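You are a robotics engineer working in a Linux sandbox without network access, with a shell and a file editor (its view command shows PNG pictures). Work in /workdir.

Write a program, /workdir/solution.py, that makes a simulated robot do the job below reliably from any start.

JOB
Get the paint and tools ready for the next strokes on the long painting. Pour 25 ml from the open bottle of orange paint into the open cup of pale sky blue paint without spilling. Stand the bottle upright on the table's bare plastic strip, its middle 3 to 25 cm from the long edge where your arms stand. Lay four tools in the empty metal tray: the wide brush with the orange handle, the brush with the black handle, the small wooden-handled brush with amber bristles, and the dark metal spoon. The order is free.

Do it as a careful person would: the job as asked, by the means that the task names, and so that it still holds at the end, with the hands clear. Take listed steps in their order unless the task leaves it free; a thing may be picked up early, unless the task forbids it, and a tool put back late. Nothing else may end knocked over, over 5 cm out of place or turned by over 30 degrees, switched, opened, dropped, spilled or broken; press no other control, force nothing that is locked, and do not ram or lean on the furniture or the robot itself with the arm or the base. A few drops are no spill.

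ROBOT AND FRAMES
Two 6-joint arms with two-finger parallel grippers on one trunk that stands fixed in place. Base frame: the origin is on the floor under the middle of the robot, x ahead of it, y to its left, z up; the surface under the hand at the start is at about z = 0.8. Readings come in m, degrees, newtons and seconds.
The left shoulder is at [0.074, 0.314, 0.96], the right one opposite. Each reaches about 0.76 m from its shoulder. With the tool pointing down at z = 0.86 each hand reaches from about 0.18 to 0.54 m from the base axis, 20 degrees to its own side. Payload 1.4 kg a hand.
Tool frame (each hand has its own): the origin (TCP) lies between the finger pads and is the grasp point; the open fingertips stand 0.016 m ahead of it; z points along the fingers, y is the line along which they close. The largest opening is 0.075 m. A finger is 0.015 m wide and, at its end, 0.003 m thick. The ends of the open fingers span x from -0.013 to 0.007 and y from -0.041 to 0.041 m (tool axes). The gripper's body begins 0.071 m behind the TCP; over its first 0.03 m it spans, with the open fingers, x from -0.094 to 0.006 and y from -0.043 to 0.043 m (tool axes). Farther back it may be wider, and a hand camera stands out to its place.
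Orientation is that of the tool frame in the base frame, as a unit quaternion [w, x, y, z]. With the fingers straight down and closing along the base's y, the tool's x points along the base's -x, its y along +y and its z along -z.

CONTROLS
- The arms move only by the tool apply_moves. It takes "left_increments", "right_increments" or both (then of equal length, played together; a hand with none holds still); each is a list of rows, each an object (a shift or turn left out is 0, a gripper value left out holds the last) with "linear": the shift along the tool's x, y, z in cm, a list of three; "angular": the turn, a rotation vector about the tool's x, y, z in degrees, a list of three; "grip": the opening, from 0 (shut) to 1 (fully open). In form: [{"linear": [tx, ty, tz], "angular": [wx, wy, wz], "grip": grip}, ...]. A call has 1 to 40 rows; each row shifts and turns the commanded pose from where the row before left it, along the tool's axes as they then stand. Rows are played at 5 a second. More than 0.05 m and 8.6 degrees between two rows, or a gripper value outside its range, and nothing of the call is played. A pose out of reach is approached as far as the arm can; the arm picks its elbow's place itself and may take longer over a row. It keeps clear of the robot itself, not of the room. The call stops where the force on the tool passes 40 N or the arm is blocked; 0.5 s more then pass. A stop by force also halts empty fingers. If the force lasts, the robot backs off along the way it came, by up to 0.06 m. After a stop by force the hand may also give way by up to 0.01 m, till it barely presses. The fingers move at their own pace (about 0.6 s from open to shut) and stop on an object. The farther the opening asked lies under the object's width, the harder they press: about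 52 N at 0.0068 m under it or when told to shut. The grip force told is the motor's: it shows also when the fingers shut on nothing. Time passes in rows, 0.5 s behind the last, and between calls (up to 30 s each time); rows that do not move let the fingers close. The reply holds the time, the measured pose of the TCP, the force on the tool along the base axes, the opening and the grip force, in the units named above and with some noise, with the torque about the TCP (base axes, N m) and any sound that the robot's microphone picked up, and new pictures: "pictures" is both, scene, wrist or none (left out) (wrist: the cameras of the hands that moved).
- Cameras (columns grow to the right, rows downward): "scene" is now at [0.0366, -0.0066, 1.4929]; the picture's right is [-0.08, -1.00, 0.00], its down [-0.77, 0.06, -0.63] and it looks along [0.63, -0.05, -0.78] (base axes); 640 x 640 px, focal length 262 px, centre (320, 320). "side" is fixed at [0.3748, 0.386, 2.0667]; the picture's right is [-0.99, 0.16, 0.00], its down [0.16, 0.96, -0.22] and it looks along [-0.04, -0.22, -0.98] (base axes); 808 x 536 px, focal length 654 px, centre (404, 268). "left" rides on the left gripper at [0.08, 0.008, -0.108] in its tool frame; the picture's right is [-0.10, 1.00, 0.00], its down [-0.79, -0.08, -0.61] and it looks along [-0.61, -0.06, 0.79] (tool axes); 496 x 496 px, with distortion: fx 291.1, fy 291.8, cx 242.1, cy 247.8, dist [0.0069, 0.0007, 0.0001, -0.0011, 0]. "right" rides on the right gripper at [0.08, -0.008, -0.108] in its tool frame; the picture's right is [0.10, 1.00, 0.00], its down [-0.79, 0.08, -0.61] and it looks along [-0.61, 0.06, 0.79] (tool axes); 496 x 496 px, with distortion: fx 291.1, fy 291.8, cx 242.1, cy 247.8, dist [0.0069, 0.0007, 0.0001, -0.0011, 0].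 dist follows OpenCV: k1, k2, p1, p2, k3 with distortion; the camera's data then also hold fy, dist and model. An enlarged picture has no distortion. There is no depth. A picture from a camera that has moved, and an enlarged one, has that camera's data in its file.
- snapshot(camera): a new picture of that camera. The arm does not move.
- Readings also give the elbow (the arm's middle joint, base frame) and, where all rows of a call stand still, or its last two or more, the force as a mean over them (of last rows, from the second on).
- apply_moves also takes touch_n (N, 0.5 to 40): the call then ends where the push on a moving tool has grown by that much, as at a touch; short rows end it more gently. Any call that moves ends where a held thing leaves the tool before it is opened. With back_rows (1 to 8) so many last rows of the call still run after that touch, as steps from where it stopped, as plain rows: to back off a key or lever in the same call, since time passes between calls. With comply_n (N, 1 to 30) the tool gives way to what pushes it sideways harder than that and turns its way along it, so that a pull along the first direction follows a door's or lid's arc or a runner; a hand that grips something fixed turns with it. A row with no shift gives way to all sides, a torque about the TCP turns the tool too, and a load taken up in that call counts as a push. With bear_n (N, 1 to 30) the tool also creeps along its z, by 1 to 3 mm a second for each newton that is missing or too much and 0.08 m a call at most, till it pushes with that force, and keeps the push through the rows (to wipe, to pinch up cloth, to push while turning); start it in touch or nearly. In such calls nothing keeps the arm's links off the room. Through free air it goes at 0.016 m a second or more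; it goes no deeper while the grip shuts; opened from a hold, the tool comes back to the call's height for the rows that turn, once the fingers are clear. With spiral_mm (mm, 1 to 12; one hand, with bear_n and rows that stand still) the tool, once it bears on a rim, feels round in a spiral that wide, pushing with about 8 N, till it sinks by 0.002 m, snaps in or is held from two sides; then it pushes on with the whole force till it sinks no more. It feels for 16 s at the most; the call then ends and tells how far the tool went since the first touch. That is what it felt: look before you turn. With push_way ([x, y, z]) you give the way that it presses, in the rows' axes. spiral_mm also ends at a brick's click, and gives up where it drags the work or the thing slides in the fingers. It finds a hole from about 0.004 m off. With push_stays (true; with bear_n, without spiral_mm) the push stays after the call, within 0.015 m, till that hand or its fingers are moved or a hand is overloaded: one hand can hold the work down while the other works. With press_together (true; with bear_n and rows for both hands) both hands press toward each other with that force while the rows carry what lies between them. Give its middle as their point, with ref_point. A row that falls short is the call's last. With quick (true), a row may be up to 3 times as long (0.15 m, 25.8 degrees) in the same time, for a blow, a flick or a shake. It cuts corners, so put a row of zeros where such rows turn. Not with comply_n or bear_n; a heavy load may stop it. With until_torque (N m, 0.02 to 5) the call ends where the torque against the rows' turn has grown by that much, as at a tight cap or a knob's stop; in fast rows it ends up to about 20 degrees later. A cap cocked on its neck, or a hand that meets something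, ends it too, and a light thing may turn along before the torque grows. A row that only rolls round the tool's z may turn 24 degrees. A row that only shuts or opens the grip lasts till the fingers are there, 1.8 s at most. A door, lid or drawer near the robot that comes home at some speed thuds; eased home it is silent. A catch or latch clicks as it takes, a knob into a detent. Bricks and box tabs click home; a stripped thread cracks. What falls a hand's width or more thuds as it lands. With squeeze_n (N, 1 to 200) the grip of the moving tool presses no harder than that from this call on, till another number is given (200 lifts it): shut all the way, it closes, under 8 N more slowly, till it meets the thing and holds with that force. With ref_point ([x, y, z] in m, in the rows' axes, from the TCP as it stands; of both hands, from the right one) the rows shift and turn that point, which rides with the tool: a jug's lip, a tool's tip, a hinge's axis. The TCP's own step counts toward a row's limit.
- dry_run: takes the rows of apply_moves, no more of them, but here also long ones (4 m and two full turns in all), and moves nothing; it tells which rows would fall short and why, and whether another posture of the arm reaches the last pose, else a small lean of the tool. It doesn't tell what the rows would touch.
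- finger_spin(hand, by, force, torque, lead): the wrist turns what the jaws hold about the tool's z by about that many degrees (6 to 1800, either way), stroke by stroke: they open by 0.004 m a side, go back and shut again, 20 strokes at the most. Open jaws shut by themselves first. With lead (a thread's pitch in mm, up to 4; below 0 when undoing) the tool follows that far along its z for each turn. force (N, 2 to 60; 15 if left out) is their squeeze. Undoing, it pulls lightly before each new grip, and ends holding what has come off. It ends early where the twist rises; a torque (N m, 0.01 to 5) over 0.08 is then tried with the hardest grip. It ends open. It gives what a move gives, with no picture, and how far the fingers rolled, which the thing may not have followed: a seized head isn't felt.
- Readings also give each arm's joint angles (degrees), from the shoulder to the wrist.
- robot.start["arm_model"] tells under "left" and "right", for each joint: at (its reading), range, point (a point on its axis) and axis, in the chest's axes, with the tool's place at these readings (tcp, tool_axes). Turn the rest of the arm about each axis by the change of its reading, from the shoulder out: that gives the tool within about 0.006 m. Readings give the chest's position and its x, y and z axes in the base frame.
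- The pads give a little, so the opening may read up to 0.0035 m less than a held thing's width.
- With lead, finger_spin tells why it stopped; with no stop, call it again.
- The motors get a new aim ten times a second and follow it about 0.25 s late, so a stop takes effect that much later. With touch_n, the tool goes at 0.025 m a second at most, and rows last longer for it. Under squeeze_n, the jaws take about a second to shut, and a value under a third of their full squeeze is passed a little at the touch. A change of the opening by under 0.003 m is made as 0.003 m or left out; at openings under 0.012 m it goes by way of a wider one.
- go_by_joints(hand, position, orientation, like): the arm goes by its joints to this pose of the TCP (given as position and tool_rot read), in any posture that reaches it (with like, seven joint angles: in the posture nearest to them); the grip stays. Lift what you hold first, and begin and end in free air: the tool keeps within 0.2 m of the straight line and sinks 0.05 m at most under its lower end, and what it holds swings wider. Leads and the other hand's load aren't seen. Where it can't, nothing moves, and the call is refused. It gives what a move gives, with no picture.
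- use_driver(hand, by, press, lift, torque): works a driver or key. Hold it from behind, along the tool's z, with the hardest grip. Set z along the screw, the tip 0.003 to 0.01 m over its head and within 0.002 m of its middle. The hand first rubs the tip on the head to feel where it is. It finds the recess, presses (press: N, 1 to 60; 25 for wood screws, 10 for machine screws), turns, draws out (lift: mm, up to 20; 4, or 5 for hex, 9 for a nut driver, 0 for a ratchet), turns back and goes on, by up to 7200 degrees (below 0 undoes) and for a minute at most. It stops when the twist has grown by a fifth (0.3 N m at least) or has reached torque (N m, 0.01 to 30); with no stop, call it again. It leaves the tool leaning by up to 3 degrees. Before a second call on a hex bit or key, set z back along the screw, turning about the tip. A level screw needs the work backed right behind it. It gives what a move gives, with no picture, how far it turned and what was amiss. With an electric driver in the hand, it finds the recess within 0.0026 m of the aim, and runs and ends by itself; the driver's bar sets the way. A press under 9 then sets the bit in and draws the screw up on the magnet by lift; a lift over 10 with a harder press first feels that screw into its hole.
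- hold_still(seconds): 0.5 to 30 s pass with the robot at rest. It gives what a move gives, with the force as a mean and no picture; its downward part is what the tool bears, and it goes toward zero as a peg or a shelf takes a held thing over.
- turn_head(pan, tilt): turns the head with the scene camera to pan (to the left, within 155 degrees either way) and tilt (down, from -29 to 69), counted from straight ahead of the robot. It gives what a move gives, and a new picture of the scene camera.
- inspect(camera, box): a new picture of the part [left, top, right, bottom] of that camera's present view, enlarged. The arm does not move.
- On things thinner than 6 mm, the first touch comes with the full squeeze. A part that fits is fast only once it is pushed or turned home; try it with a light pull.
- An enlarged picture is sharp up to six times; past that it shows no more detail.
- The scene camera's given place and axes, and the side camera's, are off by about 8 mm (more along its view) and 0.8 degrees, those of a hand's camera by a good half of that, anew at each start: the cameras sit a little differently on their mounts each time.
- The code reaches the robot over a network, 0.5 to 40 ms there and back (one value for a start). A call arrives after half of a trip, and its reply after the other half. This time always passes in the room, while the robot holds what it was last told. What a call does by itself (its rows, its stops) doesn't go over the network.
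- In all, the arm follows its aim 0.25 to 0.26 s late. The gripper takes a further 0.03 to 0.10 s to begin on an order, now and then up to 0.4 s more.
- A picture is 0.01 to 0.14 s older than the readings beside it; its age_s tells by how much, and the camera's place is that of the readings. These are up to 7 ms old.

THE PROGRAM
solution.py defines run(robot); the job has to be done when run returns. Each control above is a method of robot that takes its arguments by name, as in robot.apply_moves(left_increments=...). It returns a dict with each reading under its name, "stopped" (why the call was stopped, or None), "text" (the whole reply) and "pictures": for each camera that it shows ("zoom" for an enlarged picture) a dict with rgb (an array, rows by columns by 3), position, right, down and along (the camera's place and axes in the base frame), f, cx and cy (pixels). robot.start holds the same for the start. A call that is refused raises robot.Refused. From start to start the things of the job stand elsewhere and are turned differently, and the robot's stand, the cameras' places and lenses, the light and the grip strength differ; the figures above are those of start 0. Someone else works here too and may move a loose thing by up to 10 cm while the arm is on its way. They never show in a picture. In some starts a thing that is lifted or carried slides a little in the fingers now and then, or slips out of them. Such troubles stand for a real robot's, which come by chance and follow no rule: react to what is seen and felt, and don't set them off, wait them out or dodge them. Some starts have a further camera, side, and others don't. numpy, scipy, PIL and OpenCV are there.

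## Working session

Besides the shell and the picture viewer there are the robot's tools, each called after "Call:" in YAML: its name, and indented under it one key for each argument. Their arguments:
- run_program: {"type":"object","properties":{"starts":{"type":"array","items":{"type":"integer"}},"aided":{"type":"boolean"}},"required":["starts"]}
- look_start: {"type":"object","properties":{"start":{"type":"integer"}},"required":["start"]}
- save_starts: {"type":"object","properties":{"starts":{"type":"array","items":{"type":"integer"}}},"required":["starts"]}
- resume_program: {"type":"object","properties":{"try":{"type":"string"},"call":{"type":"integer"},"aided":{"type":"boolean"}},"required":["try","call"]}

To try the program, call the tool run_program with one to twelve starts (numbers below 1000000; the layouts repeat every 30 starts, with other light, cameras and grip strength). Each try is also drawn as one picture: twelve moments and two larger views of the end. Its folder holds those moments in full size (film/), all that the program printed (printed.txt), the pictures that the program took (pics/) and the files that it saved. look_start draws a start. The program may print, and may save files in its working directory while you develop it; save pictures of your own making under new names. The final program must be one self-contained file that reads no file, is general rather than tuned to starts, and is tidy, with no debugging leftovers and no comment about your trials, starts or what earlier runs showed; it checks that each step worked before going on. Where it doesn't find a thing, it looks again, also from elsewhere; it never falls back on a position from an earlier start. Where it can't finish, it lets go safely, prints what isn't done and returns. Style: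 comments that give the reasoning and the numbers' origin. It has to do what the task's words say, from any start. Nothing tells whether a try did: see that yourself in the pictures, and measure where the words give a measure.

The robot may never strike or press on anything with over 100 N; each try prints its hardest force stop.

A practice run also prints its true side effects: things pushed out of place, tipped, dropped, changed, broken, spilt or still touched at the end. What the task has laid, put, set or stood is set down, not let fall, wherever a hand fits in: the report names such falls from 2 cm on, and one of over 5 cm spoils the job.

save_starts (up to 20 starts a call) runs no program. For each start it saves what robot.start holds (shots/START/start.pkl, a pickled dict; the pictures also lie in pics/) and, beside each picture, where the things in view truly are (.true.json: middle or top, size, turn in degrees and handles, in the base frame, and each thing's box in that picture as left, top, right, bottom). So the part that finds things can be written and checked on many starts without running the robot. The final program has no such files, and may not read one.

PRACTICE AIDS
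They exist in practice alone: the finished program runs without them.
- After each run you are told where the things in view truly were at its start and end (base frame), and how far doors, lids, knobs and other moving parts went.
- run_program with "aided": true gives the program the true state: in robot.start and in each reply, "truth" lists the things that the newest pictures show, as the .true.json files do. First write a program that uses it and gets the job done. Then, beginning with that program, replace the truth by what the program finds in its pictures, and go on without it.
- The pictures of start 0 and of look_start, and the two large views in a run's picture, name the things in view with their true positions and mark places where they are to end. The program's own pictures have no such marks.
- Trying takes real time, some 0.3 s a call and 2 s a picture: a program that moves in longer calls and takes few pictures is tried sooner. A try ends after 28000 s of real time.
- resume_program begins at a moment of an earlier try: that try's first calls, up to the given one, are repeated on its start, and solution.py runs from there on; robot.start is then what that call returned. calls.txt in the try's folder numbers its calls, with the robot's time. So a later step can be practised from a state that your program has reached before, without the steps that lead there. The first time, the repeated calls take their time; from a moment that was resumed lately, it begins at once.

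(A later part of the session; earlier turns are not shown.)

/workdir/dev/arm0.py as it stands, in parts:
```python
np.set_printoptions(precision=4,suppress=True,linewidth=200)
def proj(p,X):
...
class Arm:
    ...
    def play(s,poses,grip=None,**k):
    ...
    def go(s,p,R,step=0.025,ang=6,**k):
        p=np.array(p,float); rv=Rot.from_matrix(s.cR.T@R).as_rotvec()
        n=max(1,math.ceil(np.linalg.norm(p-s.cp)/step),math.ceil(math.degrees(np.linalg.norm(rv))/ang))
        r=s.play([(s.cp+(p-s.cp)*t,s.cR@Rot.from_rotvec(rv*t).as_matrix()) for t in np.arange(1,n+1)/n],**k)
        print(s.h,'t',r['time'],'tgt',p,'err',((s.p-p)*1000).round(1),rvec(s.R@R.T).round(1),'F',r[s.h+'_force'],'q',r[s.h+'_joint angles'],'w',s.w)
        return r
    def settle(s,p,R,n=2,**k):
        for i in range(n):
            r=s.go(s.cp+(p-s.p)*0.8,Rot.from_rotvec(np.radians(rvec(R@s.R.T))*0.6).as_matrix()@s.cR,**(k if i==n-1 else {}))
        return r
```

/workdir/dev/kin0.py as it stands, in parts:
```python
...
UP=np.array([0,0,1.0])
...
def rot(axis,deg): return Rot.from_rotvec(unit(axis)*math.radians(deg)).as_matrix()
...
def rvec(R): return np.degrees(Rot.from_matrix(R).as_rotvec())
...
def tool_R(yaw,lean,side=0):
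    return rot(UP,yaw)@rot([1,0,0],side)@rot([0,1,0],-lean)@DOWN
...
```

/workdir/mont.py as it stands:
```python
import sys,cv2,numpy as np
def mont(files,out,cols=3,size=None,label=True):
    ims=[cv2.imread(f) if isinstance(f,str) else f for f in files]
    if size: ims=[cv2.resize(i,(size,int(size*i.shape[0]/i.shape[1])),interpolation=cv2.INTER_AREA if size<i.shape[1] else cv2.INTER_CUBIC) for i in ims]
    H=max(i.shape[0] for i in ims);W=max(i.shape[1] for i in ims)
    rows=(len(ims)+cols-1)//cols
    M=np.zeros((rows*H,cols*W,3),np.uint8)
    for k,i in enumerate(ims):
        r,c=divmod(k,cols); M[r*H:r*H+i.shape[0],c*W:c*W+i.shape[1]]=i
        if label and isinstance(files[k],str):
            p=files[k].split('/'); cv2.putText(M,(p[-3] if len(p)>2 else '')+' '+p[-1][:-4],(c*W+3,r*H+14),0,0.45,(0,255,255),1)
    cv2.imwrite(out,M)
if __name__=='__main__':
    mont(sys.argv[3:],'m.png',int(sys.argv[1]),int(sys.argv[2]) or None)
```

```bash
cd /workdir; P=runs/005_start1/pics; python3 mont.py 4 480 $P/003_zoom.png $P/006_zoom.png $P/009_zoom.png $P/015_zoom.png $P/021_left.png $P/024_left.png $P/028_left.png $P/029_left.png $P/030_left.png $P/031_left.png $P/031_scene.png $P/035_zoom.png
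```

```text
(no output)
```

View /workdir/m.png

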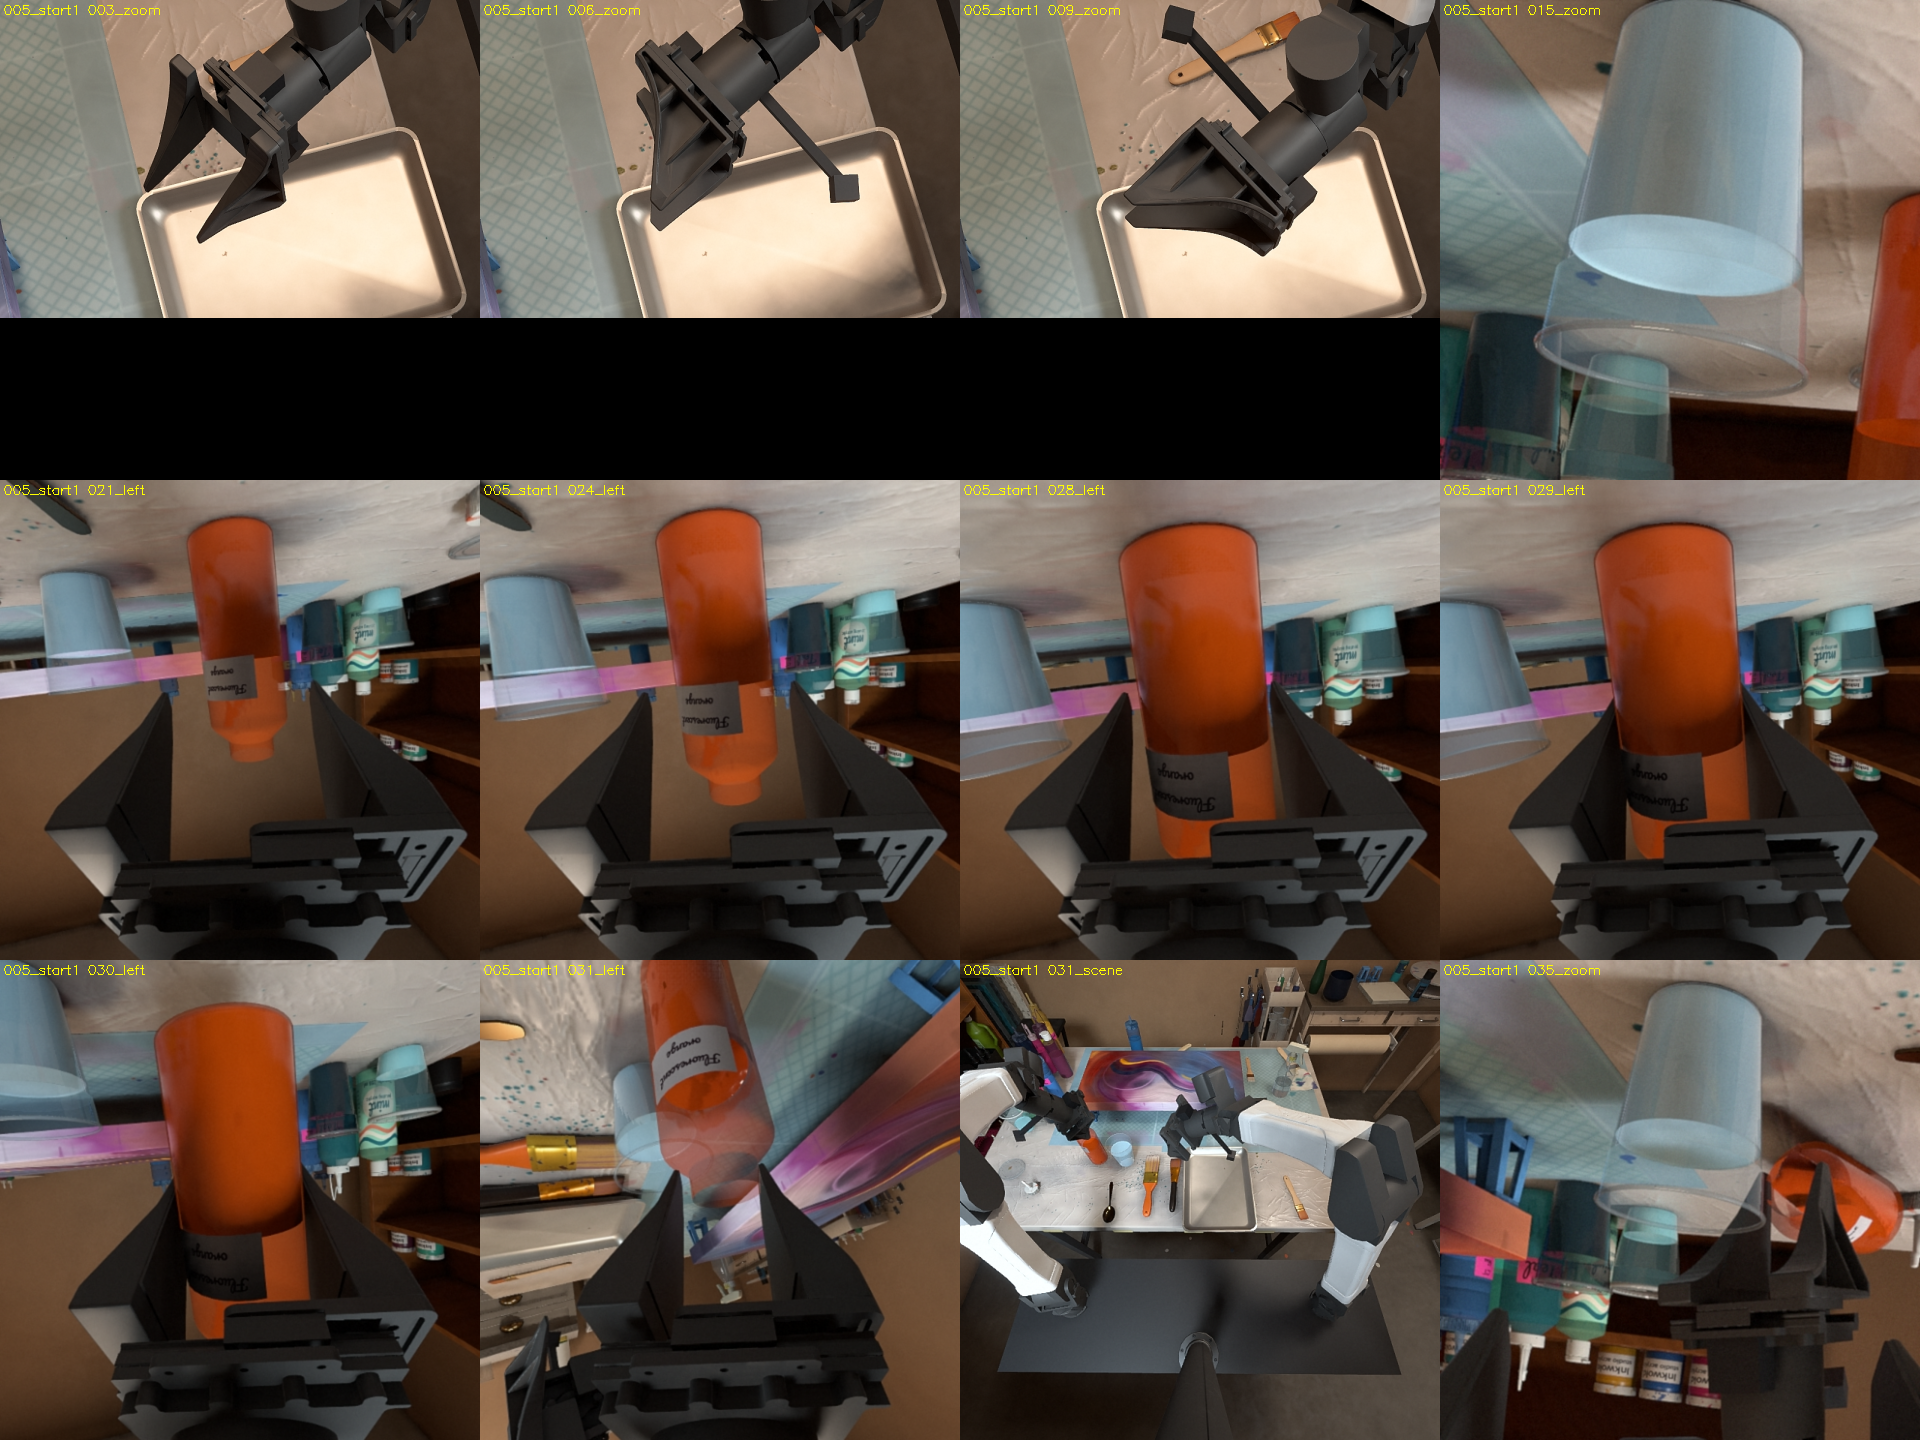

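```bash
cd /workdir; cat > dev/exp1.py <<'E'
def pose(cup,psi,sig,tau,lean=65,hg=0.08,clear=0.035):
    R0=tool_R(psi-sig,lean); u=np.array([math.cos(math.radians(psi)),math.sin(math.radians(psi)),0]); v=np.cross(UP,u)
    T=rot(v,tau); lip=np.array([cup[0],cup[1],0.894+clear])-0.012*u
    return lip-T@(UP*(0.158-hg)+0.018*u),T@R0
def run(robot):
    th={t['name']:t for t in robot.start['truth']}
    sc=robot.start['pictures']['scene']; sd=robot.start['pictures']['side']
    L=Arm(robot,'left');Rr=Arm(robot,'right')
    b=np.array(th['orange squeeze bottle']['centre']);c=np.array(th['sky blue paint cup']['centre'])
    Rr.go([0.4,-0.3,0.98],tool_R(0,20))
    Ro=tool_R(70,58); Po=np.array([c[0]-0.07,c[1]-0.2,0.97])
    ro=Rr.go(Po,Ro,pictures='wrist')['pictures']['right']
    yaw=math.degrees(math.atan2(b[1]-0.3,b[0]-0.06)); R=tool_R(yaw,65); g=np.array([b[0],b[1],0.88])
    L.go(L.p+UP*0.08,L.R)
    L.go(g-0.09*R[:,2]+UP*0.06,R)
    L.go(g-0.09*R[:,2],R); L.settle(g-0.09*R[:,2],R)
    L.go(g,R,step=0.01); L.settle(g,R)
    r=L.play([(L.cp,L.cR)]*6,grip=0,squeeze_n=30,pictures='wrist')
    L.go(g+UP*0.1,R,step=0.015,pictures='wrist')
    psi,sig=-85,-20
    p,R=pose(c,psi,sig,40); p=p+UP*0.07
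    p0,R0=L.cp,L.cR
    for t in np.linspace(0.1,1,10):
        r=L.go(p0+(p-p0)*t,R0@Rot.from_rotvec(np.radians(rvec(R0.T@R))*t).as_matrix(),ang=3,pictures='wrist')
        print(r['left_grip_force'],[x for x in r['truth'] if 'squeeze' in x['name']])
        if r['stopped']: break
E
cat dev/kin0.py dev/arm0.py dev/exp1.py > solution.py
```

```text
(no output)
```

Call:
run_program:
  starts: [1]
  aided: true

```text
start 1: the program ran to its end; ended at 32 s after 22 calls; force stops 0; side effects: bottle orange tipped; bottle orange is still touched; picture: runs/006_start1/film.png
truly, at the start (base frame, m): orange squeeze bottle middle [0.45, 0.386, 0.879], turned -46.0 degrees; sky blue paint cup middle [0.52, 0.26, 0.847], turned -90.0 degrees; bare front strip top [0.41, 0.131, 0.8], turned -90.0 degrees; wide orange brush middle [0.421, 0.165, 0.809], turned 0.0 degrees; metal drip tray middle [0.409, -0.057, 0.811], turned -179.0 degrees; black mop brush middle [0.421, 0.086, 0.81], turned 0.0 degrees; small amber brush middle [0.377, -0.305, 0.804], turned -168.0 degrees; old spoon middle [0.355, 0.287, 0.803], turned 8.0 degrees; orange nozzle tip middle [0.4, 0.55, 0.851], turned -90.0 degrees; orange nozzle cap middle [0.4, 0.55, 0.826], turned -90.0 degrees; sky blue cup lid middle [0.48, 0.65, 0.803], turned -90.0 degrees; canvas riser middle [0.73, -0.142, 0.83], turned -76.0 degrees; aqua cup lid middle [0.673, 0.663, 0.886], turned 10.0 degrees; aqua paint cup middle [0.673, 0.663, 0.843], turned 10.0 degrees
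truly, at the end (base frame, m): orange squeeze bottle middle [0.506, 0.333, 0.946], turned -131.0 degrees; sky blue paint cup middle [0.52, 0.26, 0.847], turned -90.0 degrees; bare front strip top [0.41, 0.131, 0.8], turned -90.0 degrees; wide orange brush middle [0.421, 0.165, 0.809], turned 0.0 degrees; metal drip tray middle [0.409, -0.057, 0.811], turned -179.0 degrees; black mop brush middle [0.421, 0.086, 0.81], turned 0.0 degrees; small amber brush middle [0.377, -0.305, 0.804], turned -168.0 degrees; old spoon middle [0.355, 0.287, 0.803], turned 8.0 degrees; orange nozzle tip middle [0.4, 0.55, 0.851], turned -90.0 degrees; canvas riser middle [0.726, 0.424, 0.83], turned -90.0 degrees; orange nozzle cap middle [0.4, 0.55, 0.826], turned -90.0 degrees; viridian cup lid middle [0.719, 0.582, 0.898], turned -50.0 degrees; viridian paint cup middle [0.719, 0.581, 0.849], turned -50.0 degrees; sky blue cup lid middle [0.48, 0.65, 0.803], turned -90.0 degrees; canvas riser middle [0.73, -0.142, 0.83], turned -76.0 degrees; aqua cup lid middle [0.673, 0.663, 0.886], turned 10.0 degrees
 tgt [0.469  0.3709 0.9712] err [ -9.6  -2.5 -17.1] [-1.   3.1  0.7] F [-2.2, -0.1, -3.4] q [-13.5, -3.3, 0.0, 128.1, 2.9, 75.6, -20.8] w 0.0592
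26.2 [{'name': 'orange squeeze bottle', 'centre': [0.458, 0.367, 0.955], 'size': [0.06, 0.06, 0.158], 'yaw': -69.0, 'tilt': 14, 'foot_top_z': [0.869, 1.041]}]
left t 25.4 tgt [0.4754 0.3659 0.9683] err [-10.2  -1.3 -16. ] [-0.7  3.1  0.7] F [-3.9, -1.8, -3.6] q [-13.5, 0.0, 0.0, 123.0, 9.0, 71.9, -28.7] w 0.0592
26.4 [{'name': 'orange squeeze bottle', 'centre': [0.465, 0.363, 0.954], 'size': [0.06, 0.06, 0.158], 'yaw': -77.0, 'tilt': 18, 'foot_top_z': [0.866, 1.041]}]
left t 26.5 tgt [0.4817 0.3608 0.9654] err [ -9.9   0.6 -13.9] [-0.7  3.2  0.8] F [-5.7, -1.3, -4.3] q [-13.3, 3.6, 0.0, 117.1, 16.2, 69.1, -36.6] w 0.0592
26.5 [{'name': 'orange squeeze bottle', 'centre': [0.471, 0.36, 0.953], 'size': [0.06, 0.06, 0.158], 'yaw': -85.0, 'tilt': 21, 'foot_top_z': [0.865, 1.042]}]
left t 27.7 tgt [0.488  0.3558 0.9625] err [-10.1   0.4 -12.4] [-0.6  2.9  0.7] F [-6.2, -1.5, -4.9] q [-12.6, 7.3, 0.0, 111.2, 23.4, 67.1, -44.6] w 0.0592
26.3 [{'name': 'orange squeeze bottle', 'centre': [0.478, 0.354, 0.952], 'size': [0.06, 0.06, 0.158], 'yaw': -94.0, 'tilt': 25, 'foot_top_z': [0.863, 1.042]}]
left t 28.9 tgt [0.4944 0.3507 0.9596] err [ -9.9   0.7 -11.9] [-0.2  2.7  0.7] F [-8.4, -2.3, -5.2] q [-11.6, 11.4, 0.0, 104.9, 30.9, 66.1, -52.7] w 0.0592
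25.9 [{'name': 'orange squeeze bottle', 'centre': [0.484, 0.35, 0.951], 'size': [0.06, 0.06, 0.158], 'yaw': -103.0, 'tilt': 29, 'foot_top_z': [0.861, 1.04]}]
left t 30.0 tgt [0.5007 0.3457 0.9567] err [ -8.8   1.  -10.8] [-0.   2.4  0.7] F [-3.7, -0.3, -3.9] q [-10.5, 15.9, 0.0, 97.8, 38.9, 65.8, -60.8] w 0.0592
26.5 [{'name': 'orange squeeze bottle', 'centre': [0.492, 0.345, 0.949], 'size': [0.06, 0.06, 0.158], 'yaw': -112.0, 'tilt': 32, 'foot_top_z': [0.86, 1.039]}]
left t 31.1 tgt [0.507  0.3407 0.9537] err [-7.8  0.5 -7.9] [-0.2  2.3  0.7] F [-1.4, -0.1, -1.8] q [-9.3, 20.9, 0.0, 89.7, 47.4, 65.9, -68.4] w 0.0592
26.3 [{'name': 'orange squeeze bottle', 'centre': [0.499, 0.339, 0.95], 'size': [0.06, 0.06, 0.158], 'yaw': -121.0, 'tilt': 35, 'foot_top_z': [0.861, 1.039]}]
left t 32.3 tgt [0.5134 0.3356 0.9508] err [-7.5 -0.  -8.7] [-0.4  1.8  0.2] F [-5.4, -0.5, -4.0] q [-8.0, 25.8, 0.0, 82.3, 55.3, 66.5, -76.4] w 0.0592
27.0 [{'name': 'orange squeeze bottle', 'centre': [0.506, 0.333, 0.946], 'size': [0.06, 0.06, 0.158], 'yaw': -131.0, 'tilt': 38, 'foot_top_z': [0.858, 1.035]}]
```

```bash
cd /workdir; D=$(ls -d runs/* | tail -1); python3 mont.py 4 400 $(ls $D/pics/*_left.png | tail -12)
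```

```text
(no output)
```

View /workdir/m.png

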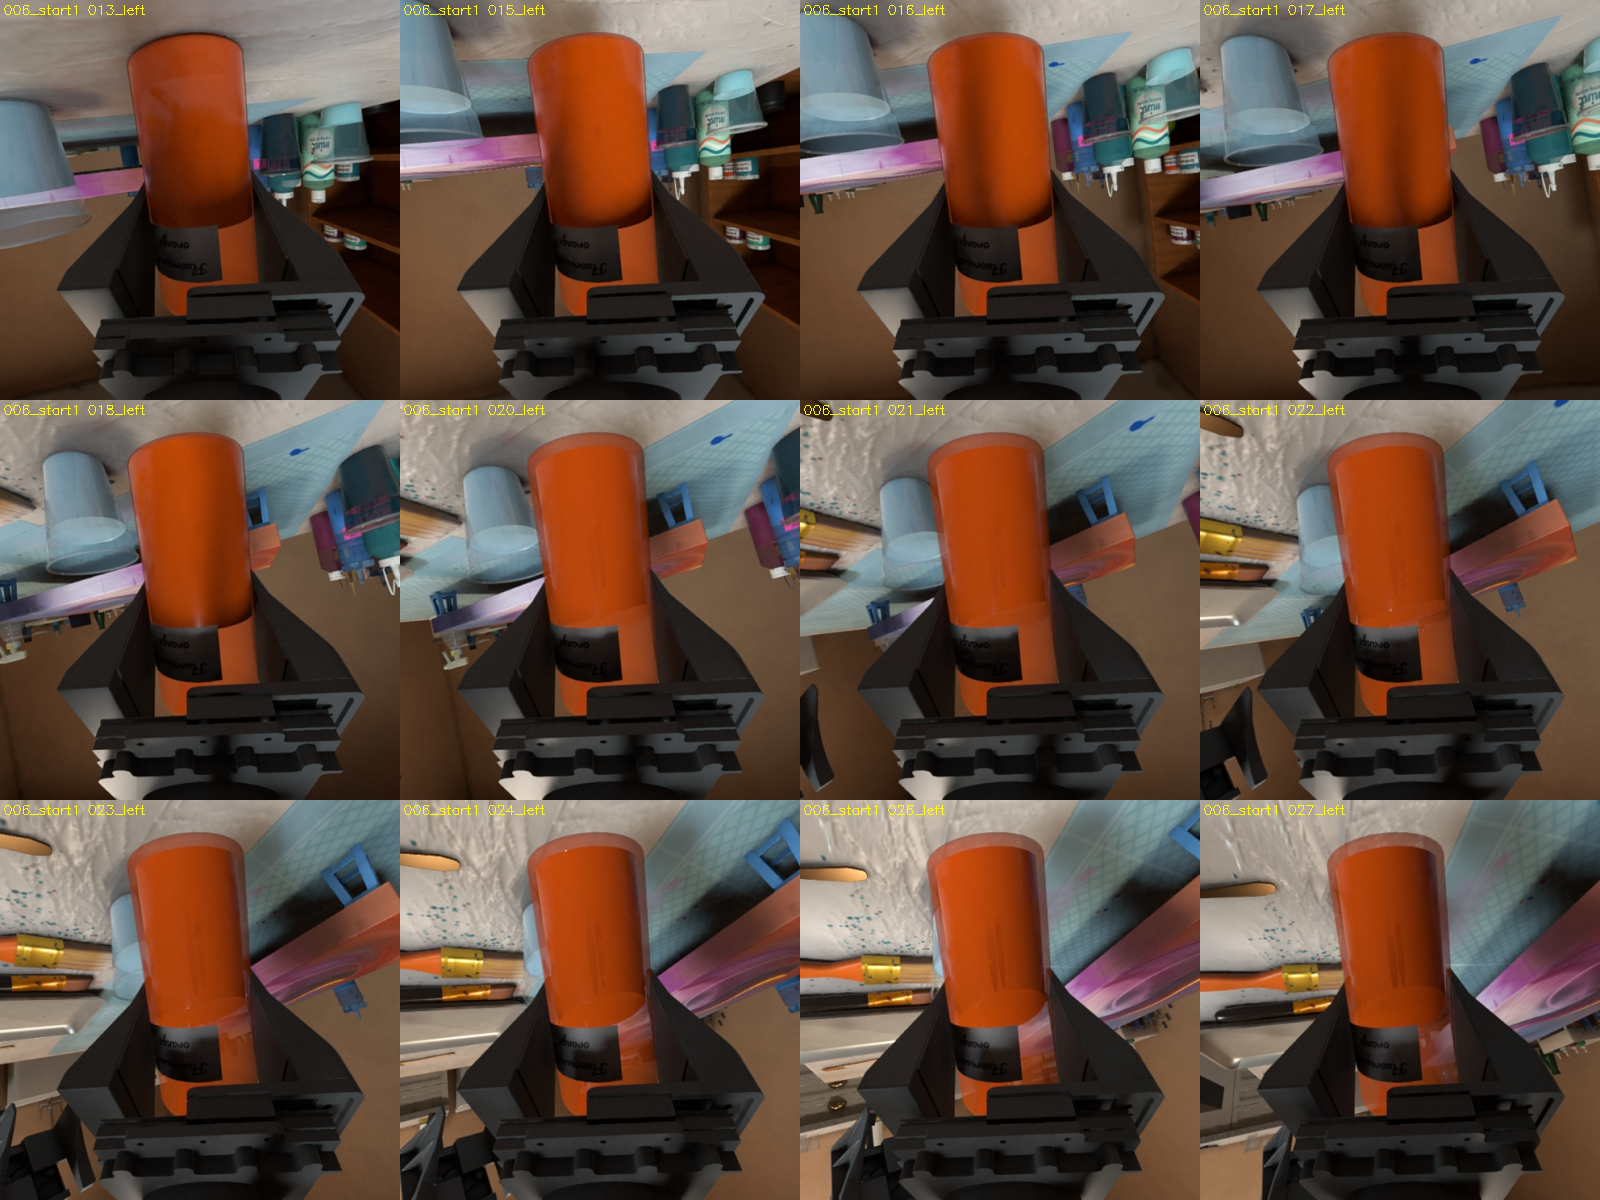

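```bash
cd /workdir; sed -n 24,34p runs/005_start1/calls.txt | tr '\n' ';'; cat > dev/exp2.py <<'E'
def pose(cup,psi,sig,tau,lean=65,hg=0.08,clear=0.035):
    R0=tool_R(psi-sig,lean); u=np.array([math.cos(math.radians(psi)),math.sin(math.radians(psi)),0]); v=np.cross(UP,u)
    T=rot(v,tau); lip=np.array([cup[0],cup[1],0.894+clear])-0.012*u
    return lip-T@(UP*(0.158-hg)+0.018*u),T@R0
def run(robot):
    L=Arm(robot,'left'); b=np.array([0.45,0.386,0.879]); c=np.array([0.52,0.26,0.847])
    yaw=math.degrees(math.atan2(b[1]-0.3,b[0]-0.06)); R=tool_R(yaw,65); g=np.array([b[0],b[1],0.88])
    L.cp,L.cR=g+UP*0.1,R
    p,R1=pose(c,-85,-20,40); 
    for i in range(3):
        r=L.go(p+UP*0.07,R1,ang=3); print(r['text'] if r['stopped'] else '')
        if r['stopped']: break
        r=L.go(g+UP*0.1,R,ang=3)
        if r['stopped']: break
    robot.snapshot(camera='left')
E
cat dev/kin0.py dev/arm0.py dev/exp2.py > solution.py; grep -n "" runs/005_start1/calls.txt | sed -n 25,30p
```

```text
24 38.1 s apply_moves;25 40.2 s apply_moves;26 46.5 s apply_moves;27 49.2 s apply_moves;28 50.1 s apply_moves;29 50.9 s apply_moves;30 50.9 s inspect;31 54.1 s apply_moves;32 55.6 s hold_still;33 55.6 s inspect;34 56.6 s apply_moves;25:25 40.2 s apply_moves
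26:26 46.5 s apply_moves
27:27 49.2 s apply_moves
28:28 50.1 s apply_moves
29:29 50.9 s apply_moves
30:30 50.9 s inspect
```

Call:
resume_program:
  try: "005_start1"
  call: 25
  aided: true

```text
start 1: the program ran to its end; ended at 47 s after 2 calls; force stops 0; side effects: bottle orange is still touched; picture: runs/007_start1/film.png
truly, at the start (base frame, m): orange squeeze bottle middle [0.45, 0.386, 0.879], turned -46.0 degrees; sky blue paint cup middle [0.52, 0.26, 0.847], turned -90.0 degrees; bare front strip top [0.41, 0.131, 0.8], turned -90.0 degrees; wide orange brush middle [0.421, 0.165, 0.809], turned 0.0 degrees; metal drip tray middle [0.409, -0.057, 0.811], turned -179.0 degrees; black mop brush middle [0.421, 0.086, 0.81], turned 0.0 degrees; small amber brush middle [0.377, -0.305, 0.804], turned -168.0 degrees; old spoon middle [0.355, 0.287, 0.803], turned 8.0 degrees; orange nozzle tip middle [0.4, 0.55, 0.851], turned -90.0 degrees; orange nozzle cap middle [0.4, 0.55, 0.826], turned -90.0 degrees; sky blue cup lid middle [0.48, 0.65, 0.803], turned -90.0 degrees; canvas riser middle [0.73, -0.142, 0.83], turned -76.0 degrees; aqua cup lid middle [0.673, 0.663, 0.886], turned 10.0 degrees; aqua paint cup middle [0.673, 0.663, 0.843], turned 10.0 degrees
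truly, at the end (base frame, m): orange squeeze bottle middle [0.522, 0.351, 0.882], turned -131.0 degrees; sky blue paint cup middle [0.52, 0.26, 0.847], turned -90.0 degrees; bare front strip top [0.41, 0.131, 0.8], turned -90.0 degrees; wide orange brush middle [0.421, 0.165, 0.809], turned 0.0 degrees; metal drip tray middle [0.409, -0.057, 0.811], turned -179.0 degrees; black mop brush middle [0.421, 0.086, 0.81], turned 0.0 degrees; small amber brush middle [0.377, -0.305, 0.804], turned -168.0 degrees; old spoon middle [0.355, 0.287, 0.803], turned 8.0 degrees; canvas riser middle [0.726, 0.424, 0.83], turned -90.0 degrees; orange nozzle cap middle [0.4, 0.55, 0.826], turned -90.0 degrees; viridian cup lid middle [0.719, 0.582, 0.898], turned -50.0 degrees; viridian paint cup middle [0.719, 0.581, 0.849], turned -50.0 degrees; sky blue cup lid middle [0.48, 0.65, 0.803], turned -90.0 degrees; aqua cup lid middle [0.673, 0.663, 0.886], turned 10.0 degrees; canvas riser middle [0.73, -0.142, 0.83], turned -76.0 degrees; aqua paint cup middle [0.673, 0.663, 0.843], turned 10.0 degrees
!! stopped in row 26 (left hand): the held thing left the tool; the commanded pose is now the measured one []
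left t 46.5 tgt [0.5134 0.3356 0.9508] err [-4.7  8.5 10.3] [-4.2 -4.6  9.1] F [-2.7, -0.9, 0.3] q [-9.9, 19.2, 0.0, 89.9, 44.7, 64.9, -67.3] w 0.0411
time: 46.5
left_position: [0.5087, 0.3441, 0.9611]
left_tool_rot: [0.305, 0.499, 0.81, -0.028]
left_force: [-2.7, -0.9, 0.3]
left_moment: [-0.02, 0.04, 0.09]
left_grip_width: 0.0411
left_grip_force: 5.1
left_joint angles: [-9.9, 19.2, 0.0, 89.9, 44.7, 64.9, -67.3]
left_elbow: [0.1649, 0.318, 1.209]
right_position: [0.4509, 0.06, 0.9712]
right_tool_rot: [0.379, -0.508, 0.727, 0.264]
right_force: [-0.9, 0.2, 0.0]
right_moment: [-0.04, 0.01, 0.02]
right_grip_width: 0.0751
right_grip_force: 0.1
right_joint angles: [35.9, 25.0, 0.0, 89.9, 15.2, 62.8, -21.2]
right_elbow: [0.1669, -0.223, 1.1991]
left joints allow a turn about the tool's z of: [50.0, -190.0]
chest position: [0.0001, 0.0001, 0.96]
chest axes: [[1.0, 0.0, 0.0001], [0.0, 1.0, 0.0], [-0.0001, 0.0, 1.0]]
head pan, tilt: [0.3, 62.9]
stopped in row 26 (left hand): the held thing left the tool; the commanded pose is now the measured one
```

```bash
cd /workdir; sed -i 's/    for i in range(3):/    L.play([(L.cp,L.cR)],grip=0,squeeze_n=200)\n    for i in range(3):/; s/print(r\[.text.\] if r\[.stopped.\] else ..)/print(r["left_grip_force"])/' dev/exp2.py; cat dev/kin0.py dev/arm0.py dev/exp2.py > solution.py; tail -9 solution.py
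```

```text
    L.cp,L.cR=g+UP*0.1,R
    p,R1=pose(c,-85,-20,40); 
    L.play([(L.cp,L.cR)],grip=0,squeeze_n=200)
    for i in range(3):
        r=L.go(p+UP*0.07,R1,ang=3); print(r["left_grip_force"])
        if r['stopped']: break
        r=L.go(g+UP*0.1,R,ang=3)
        if r['stopped']: break
    robot.snapshot(camera='left')
```

Call:
resume_program:
  try: "005_start1"
  call: 25
  aided: true

```text
start 1: the program ran to its end; ended at 48 s after 3 calls; force stops 0; side effects: bottle orange is still touched; picture: runs/008_start1/film.png
truly, at the start (base frame, m): orange squeeze bottle middle [0.45, 0.386, 0.879], turned -46.0 degrees; sky blue paint cup middle [0.52, 0.26, 0.847], turned -90.0 degrees; bare front strip top [0.41, 0.131, 0.8], turned -90.0 degrees; wide orange brush middle [0.421, 0.165, 0.809], turned 0.0 degrees; metal drip tray middle [0.409, -0.057, 0.811], turned -179.0 degrees; black mop brush middle [0.421, 0.086, 0.81], turned 0.0 degrees; small amber brush middle [0.377, -0.305, 0.804], turned -168.0 degrees; old spoon middle [0.355, 0.287, 0.803], turned 8.0 degrees; orange nozzle tip middle [0.4, 0.55, 0.851], turned -90.0 degrees; orange nozzle cap middle [0.4, 0.55, 0.826], turned -90.0 degrees; sky blue cup lid middle [0.48, 0.65, 0.803], turned -90.0 degrees; canvas riser middle [0.73, -0.142, 0.83], turned -76.0 degrees; aqua cup lid middle [0.673, 0.663, 0.886], turned 10.0 degrees; aqua paint cup middle [0.673, 0.663, 0.843], turned 10.0 degrees
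truly, at the end (base frame, m): orange squeeze bottle middle [0.528, 0.343, 0.883], turned -114.0 degrees; sky blue paint cup middle [0.52, 0.26, 0.847], turned -90.0 degrees; bare front strip top [0.41, 0.131, 0.8], turned -90.0 degrees; wide orange brush middle [0.421, 0.165, 0.809], turned 0.0 degrees; metal drip tray middle [0.409, -0.057, 0.811], turned -179.0 degrees; black mop brush middle [0.421, 0.086, 0.81], turned 0.0 degrees; small amber brush middle [0.377, -0.305, 0.804], turned -168.0 degrees; old spoon middle [0.355, 0.287, 0.803], turned 8.0 degrees; canvas riser middle [0.726, 0.424, 0.83], turned -90.0 degrees; orange nozzle cap middle [0.4, 0.55, 0.826], turned -90.0 degrees; viridian cup lid middle [0.719, 0.582, 0.898], turned -50.0 degrees; viridian paint cup middle [0.719, 0.581, 0.849], turned -50.0 degrees; sky blue cup lid middle [0.48, 0.65, 0.803], turned -90.0 degrees; aqua cup lid middle [0.673, 0.663, 0.886], turned 10.0 degrees; canvas riser middle [0.73, -0.142, 0.83], turned -76.0 degrees; aqua paint cup middle [0.673, 0.663, 0.843], turned 10.0 degrees
truly, parts that move: teal nozzle tip turns from 0 (shut) to 130 (open) degrees: -0 at the start, -0 to -0 on the way, -0 at the end
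!! stopped in row 25 (left hand): the held thing left the tool; the commanded pose is now the measured one []
left t 47.8 tgt [0.5134 0.3356 0.9508] err [-8.8  8.2 12.8] [-5.2 -5.7 11.6] F [0.2, -0.4, 0.7] q [-10.1, 17.0, 0.0, 93.0, 41.8, 64.9, -64.3] w 0.0348
52.5
```

```bash
cd /workdir; sed -i '/squeeze_n=200/d' dev/exp2.py; cat dev/kin0.py dev/arm0.py dev/exp2.py > solution.py; cat runs/006_start1/calls.txt | tr '\n' ';'
```

```text
1 1.4 s apply_moves;2 4.9 s apply_moves;3 6.3 s apply_moves;4 9.2 s apply_moves;5 10.4 s apply_moves;6 11.1 s apply_moves;7 11.8 s apply_moves;8 14.4 s apply_moves;9 15.1 s apply_moves;10 15.9 s apply_moves;11 18.8 s apply_moves;12 20.8 s apply_moves;13 21.9 s apply_moves;14 23.1 s apply_moves;15 24.2 s apply_moves;16 25.4 s apply_moves;17 26.5 s apply_moves;18 27.7 s apply_moves;19 28.9 s apply_moves;20 30.0 s apply_moves;21 31.1 s apply_moves;22 32.3 s apply_moves;
```

Call:
resume_program:
  try: "006_start1"
  call: 12
  aided: true

```text
start 1: the program ran to its end; ended at 59 s after 7 calls; force stops 0; side effects: bottle orange is still touched; picture: runs/009_start1/film.png
truly, at the start (base frame, m): orange squeeze bottle middle [0.45, 0.386, 0.879], turned -46.0 degrees; sky blue paint cup middle [0.52, 0.26, 0.847], turned -90.0 degrees; bare front strip top [0.41, 0.131, 0.8], turned -90.0 degrees; wide orange brush middle [0.421, 0.165, 0.809], turned 0.0 degrees; metal drip tray middle [0.409, -0.057, 0.811], turned -179.0 degrees; black mop brush middle [0.421, 0.086, 0.81], turned 0.0 degrees; small amber brush middle [0.377, -0.305, 0.804], turned -168.0 degrees; old spoon middle [0.355, 0.287, 0.803], turned 8.0 degrees; orange nozzle tip middle [0.4, 0.55, 0.851], turned -90.0 degrees;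 orange nozzle cap middle [0.4, 0.55, 0.826], turned -90.0 degrees; sky blue cup lid middle [0.48, 0.65, 0.803], turned -90.0 degrees; canvas riser middle [0.73, -0.142, 0.83], turned -76.0 degrees; aqua cup lid middle [0.673, 0.663, 0.886], turned 10.0 degrees; aqua paint cup middle [0.673, 0.663, 0.843], turned 10.0 degrees
truly, at the end (base frame, m): orange squeeze bottle middle [0.438, 0.384, 0.957], turned -50.0 degrees; sky blue paint cup middle [0.52, 0.26, 0.847], turned -90.0 degrees; bare front strip top [0.41, 0.131, 0.8], turned -90.0 degrees; wide orange brush middle [0.421, 0.165, 0.809], turned 0.0 degrees; metal drip tray middle [0.409, -0.057, 0.811], turned -179.0 degrees; black mop brush middle [0.421, 0.086, 0.81], turned 0.0 degrees; small amber brush middle [0.377, -0.305, 0.804], turned -168.0 degrees; old spoon middle [0.355, 0.287, 0.803], turned 8.0 degrees; orange nozzle cap middle [0.4, 0.55, 0.826], turned -90.0 degrees; sky blue cup lid middle [0.48, 0.65, 0.803], turned -90.0 degrees; canvas riser middle [0.726, 0.424, 0.83], turned -90.0 degrees; viridian cup lid middle [0.719, 0.582, 0.898], turned -50.0 degrees; viridian paint cup middle [0.719, 0.581, 0.849], turned -50.0 degrees; aqua cup lid middle [0.673, 0.663, 0.886], turned 10.0 degrees; aqua paint cup middle [0.673, 0.663, 0.843], turned 10.0 degrees; teal nozzle tip middle [0.78, 0.611, 0.99], turned to -0.0 degrees (shut 0.0, open 130.0)
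truly, parts that move: teal nozzle tip turns from 0 (shut) to 130 (open) degrees: -0 at the start, -0 to -0 on the way, -0 at the end
left t 27.1 tgt [0.5134 0.3356 0.9508] err [-6.  -0.3 -6.6] [-0.8  1.7  0.3] F [-6.1, -1.0, -4.2] q [-8.1, 26.0, 0.0, 81.6, 55.5, 66.2, -76.2] w 0.0592
26.7
left t 33.5 tgt [0.45  0.386 0.98 ] err [ -8.1  -3.  -20.5] [-0.9  4.6 -0.4] F [4.6, 3.2, -1.8] q [-12.4, -10.1, 0.0, 138.1, -8.5, 89.7, -0.2] w 0.0592
left t 39.8 tgt [0.5134 0.3356 0.9508] err [-5.9  0.8 -7.8] [-0.4  1.7  0.4] F [-2.2, 0.1, -3.0] q [-8.1, 26.1, 0.0, 81.8, 55.3, 66.4, -76.2] w 0.0592
26.4
left t 46.2 tgt [0.45  0.386 0.98 ] err [ -8.1  -1.4 -21.5] [-0.9  4.7 -0.4] F [3.5, 1.7, -1.9] q [-12.7, -9.9, 0.0, 138.0, -8.2, 89.5, -0.5] w 0.0592
left t 52.5 tgt [0.5134 0.3356 0.9508] err [-6.1 -1.7 -8.5] [-0.5  1.9  0.3] F [-9.2, -0.5, -5.2] q [-7.8, 26.1, 0.0, 81.8, 55.3, 66.5, -76.0] w 0.0585
31.4
left t 58.8 tgt [0.45  0.386 0.98 ] err [ -8.1  -0.8 -21.4] [-1.1  4.6 -0.4] F [3.6, 1.7, -2.0] q [-12.8, -9.9, 0.0, 137.9, -8.2, 89.3, -0.3] w 0.0585
```

```bash
cd /workdir; ls runs/009_start1/pics/*.png runs/008_start1/pics/*.png| tr '\n' ' '; python3 mont.py 3 496 runs/005_start1/pics/030_left.png runs/006_start1/pics/015_left.png $(ls runs/009_start1/pics/*_left.png | tail -1) runs/008_start1/film/09* runs/008_start1/film/10* runs/008_start1/film/11*
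```

```text
runs/008_start1/pics/033_left.png runs/008_start1/pics/033_scene.png runs/008_start1/pics/037_left.png runs/009_start1/pics/016_left.png runs/009_start1/pics/029_left.png 
```

View /workdir/m.png

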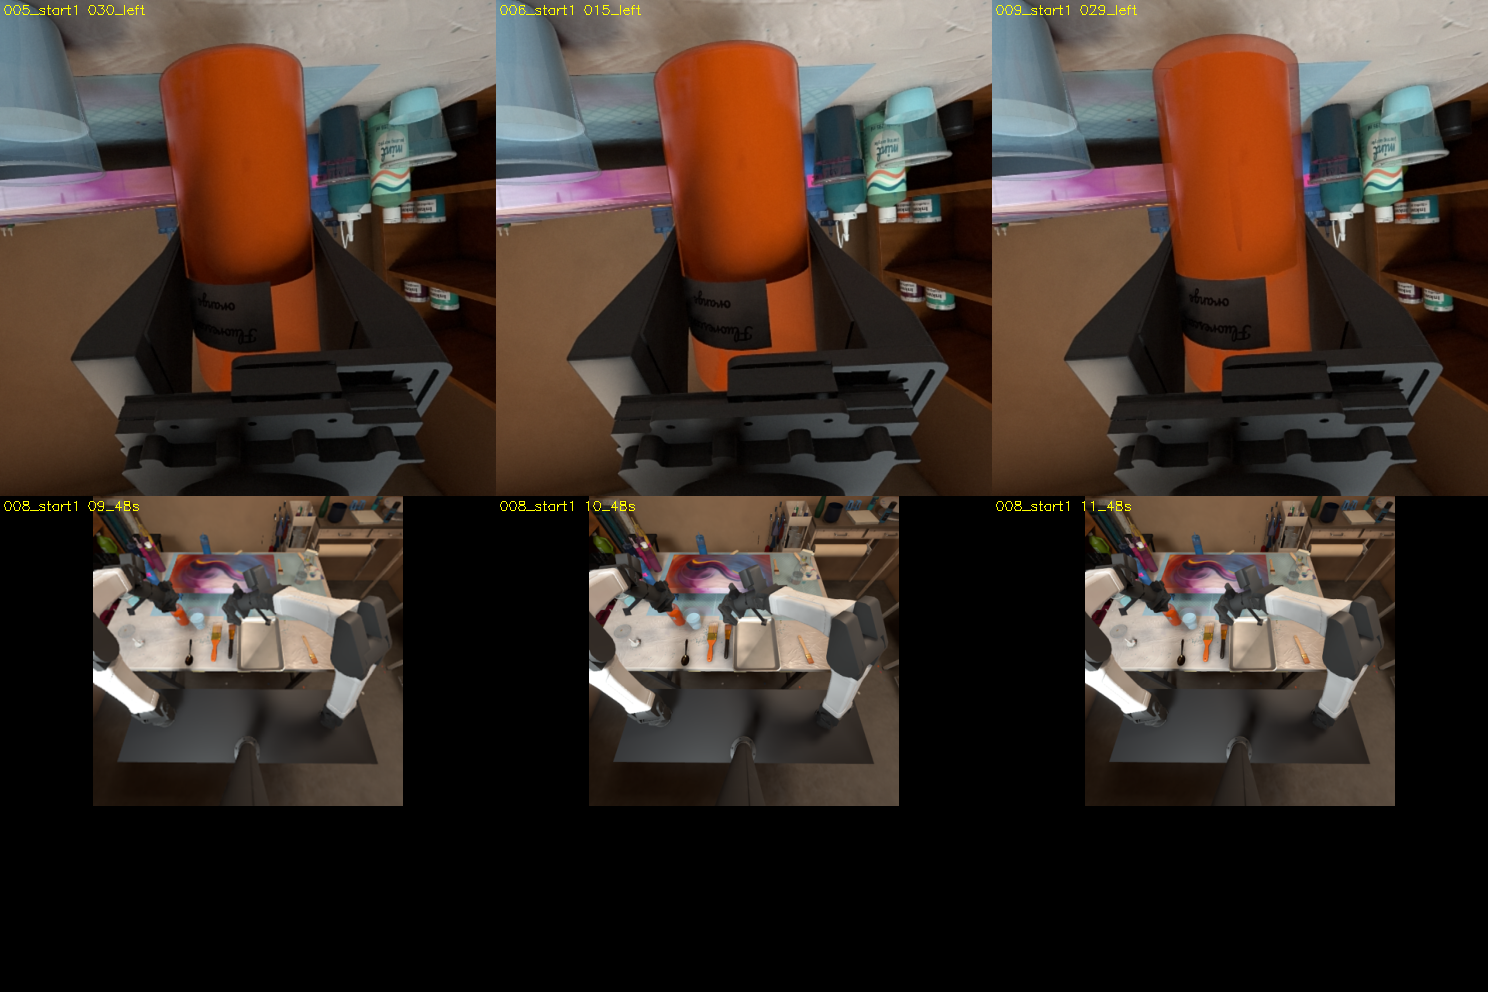

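```bash
cd /workdir; sed -i "s/        print(s.h,'t'/        if VERB: print(s.h,'t'/; s/^np.set_print/VERB=0\nnp.set_print/" dev/arm0.py; cat > dev/exp3.py <<'E'
def run(robot):
    th={t['name']:t for t in robot.start['truth']}
    L=Arm(robot,'left')
    b=np.array(th['orange squeeze bottle']['centre']);c=np.array(th['sky blue paint cup']['centre'])
    yaw=math.degrees(math.atan2(b[1]-0.3,b[0]-0.06)); R=tool_R(yaw,69); g=np.array([b[0],b[1],0.89])+0.013*R[:,2]
    L.go(L.p+UP*0.09,L.R)
    L.go(g-0.1*R[:,2]+UP*0.06,R)
    L.go(g-0.09*R[:,2],R); L.settle(g-0.09*R[:,2],R)
    L.go(g,R,step=0.01); L.settle(g,R)
    r=L.play([(L.cp,L.cR)]*6,grip=0,squeeze_n=40,pictures='both')
    R0=R;p0=g+UP*0.15
    u=np.array([0,-1.,0]);R1=rot(np.cross(UP,u),40)@tool_R(-65,69); p1=np.array([0.5,0.33,1.0])
    last={}
    for i in range(11):
        p,R=(p0,R0) if i%2==0 else (p1,R1)
        r=L.go(p,R,ang=4)
        t=[x for x in r['truth'] if 'squeeze' in x['name']]
        if t: print(i%2,r['time'],L.w,r['left_grip_force'],(L.R.T@(np.array(t[0]['centre'])-L.p)*1000).round(0),t[0]['tilt'],end=' | ' if i%2==0 else '\n')
        if r['stopped']: break
    robot.snapshot(camera='left')
E
cat dev/kin0.py dev/arm0.py dev/exp3.py > solution.py
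```

```text
(no output)
```

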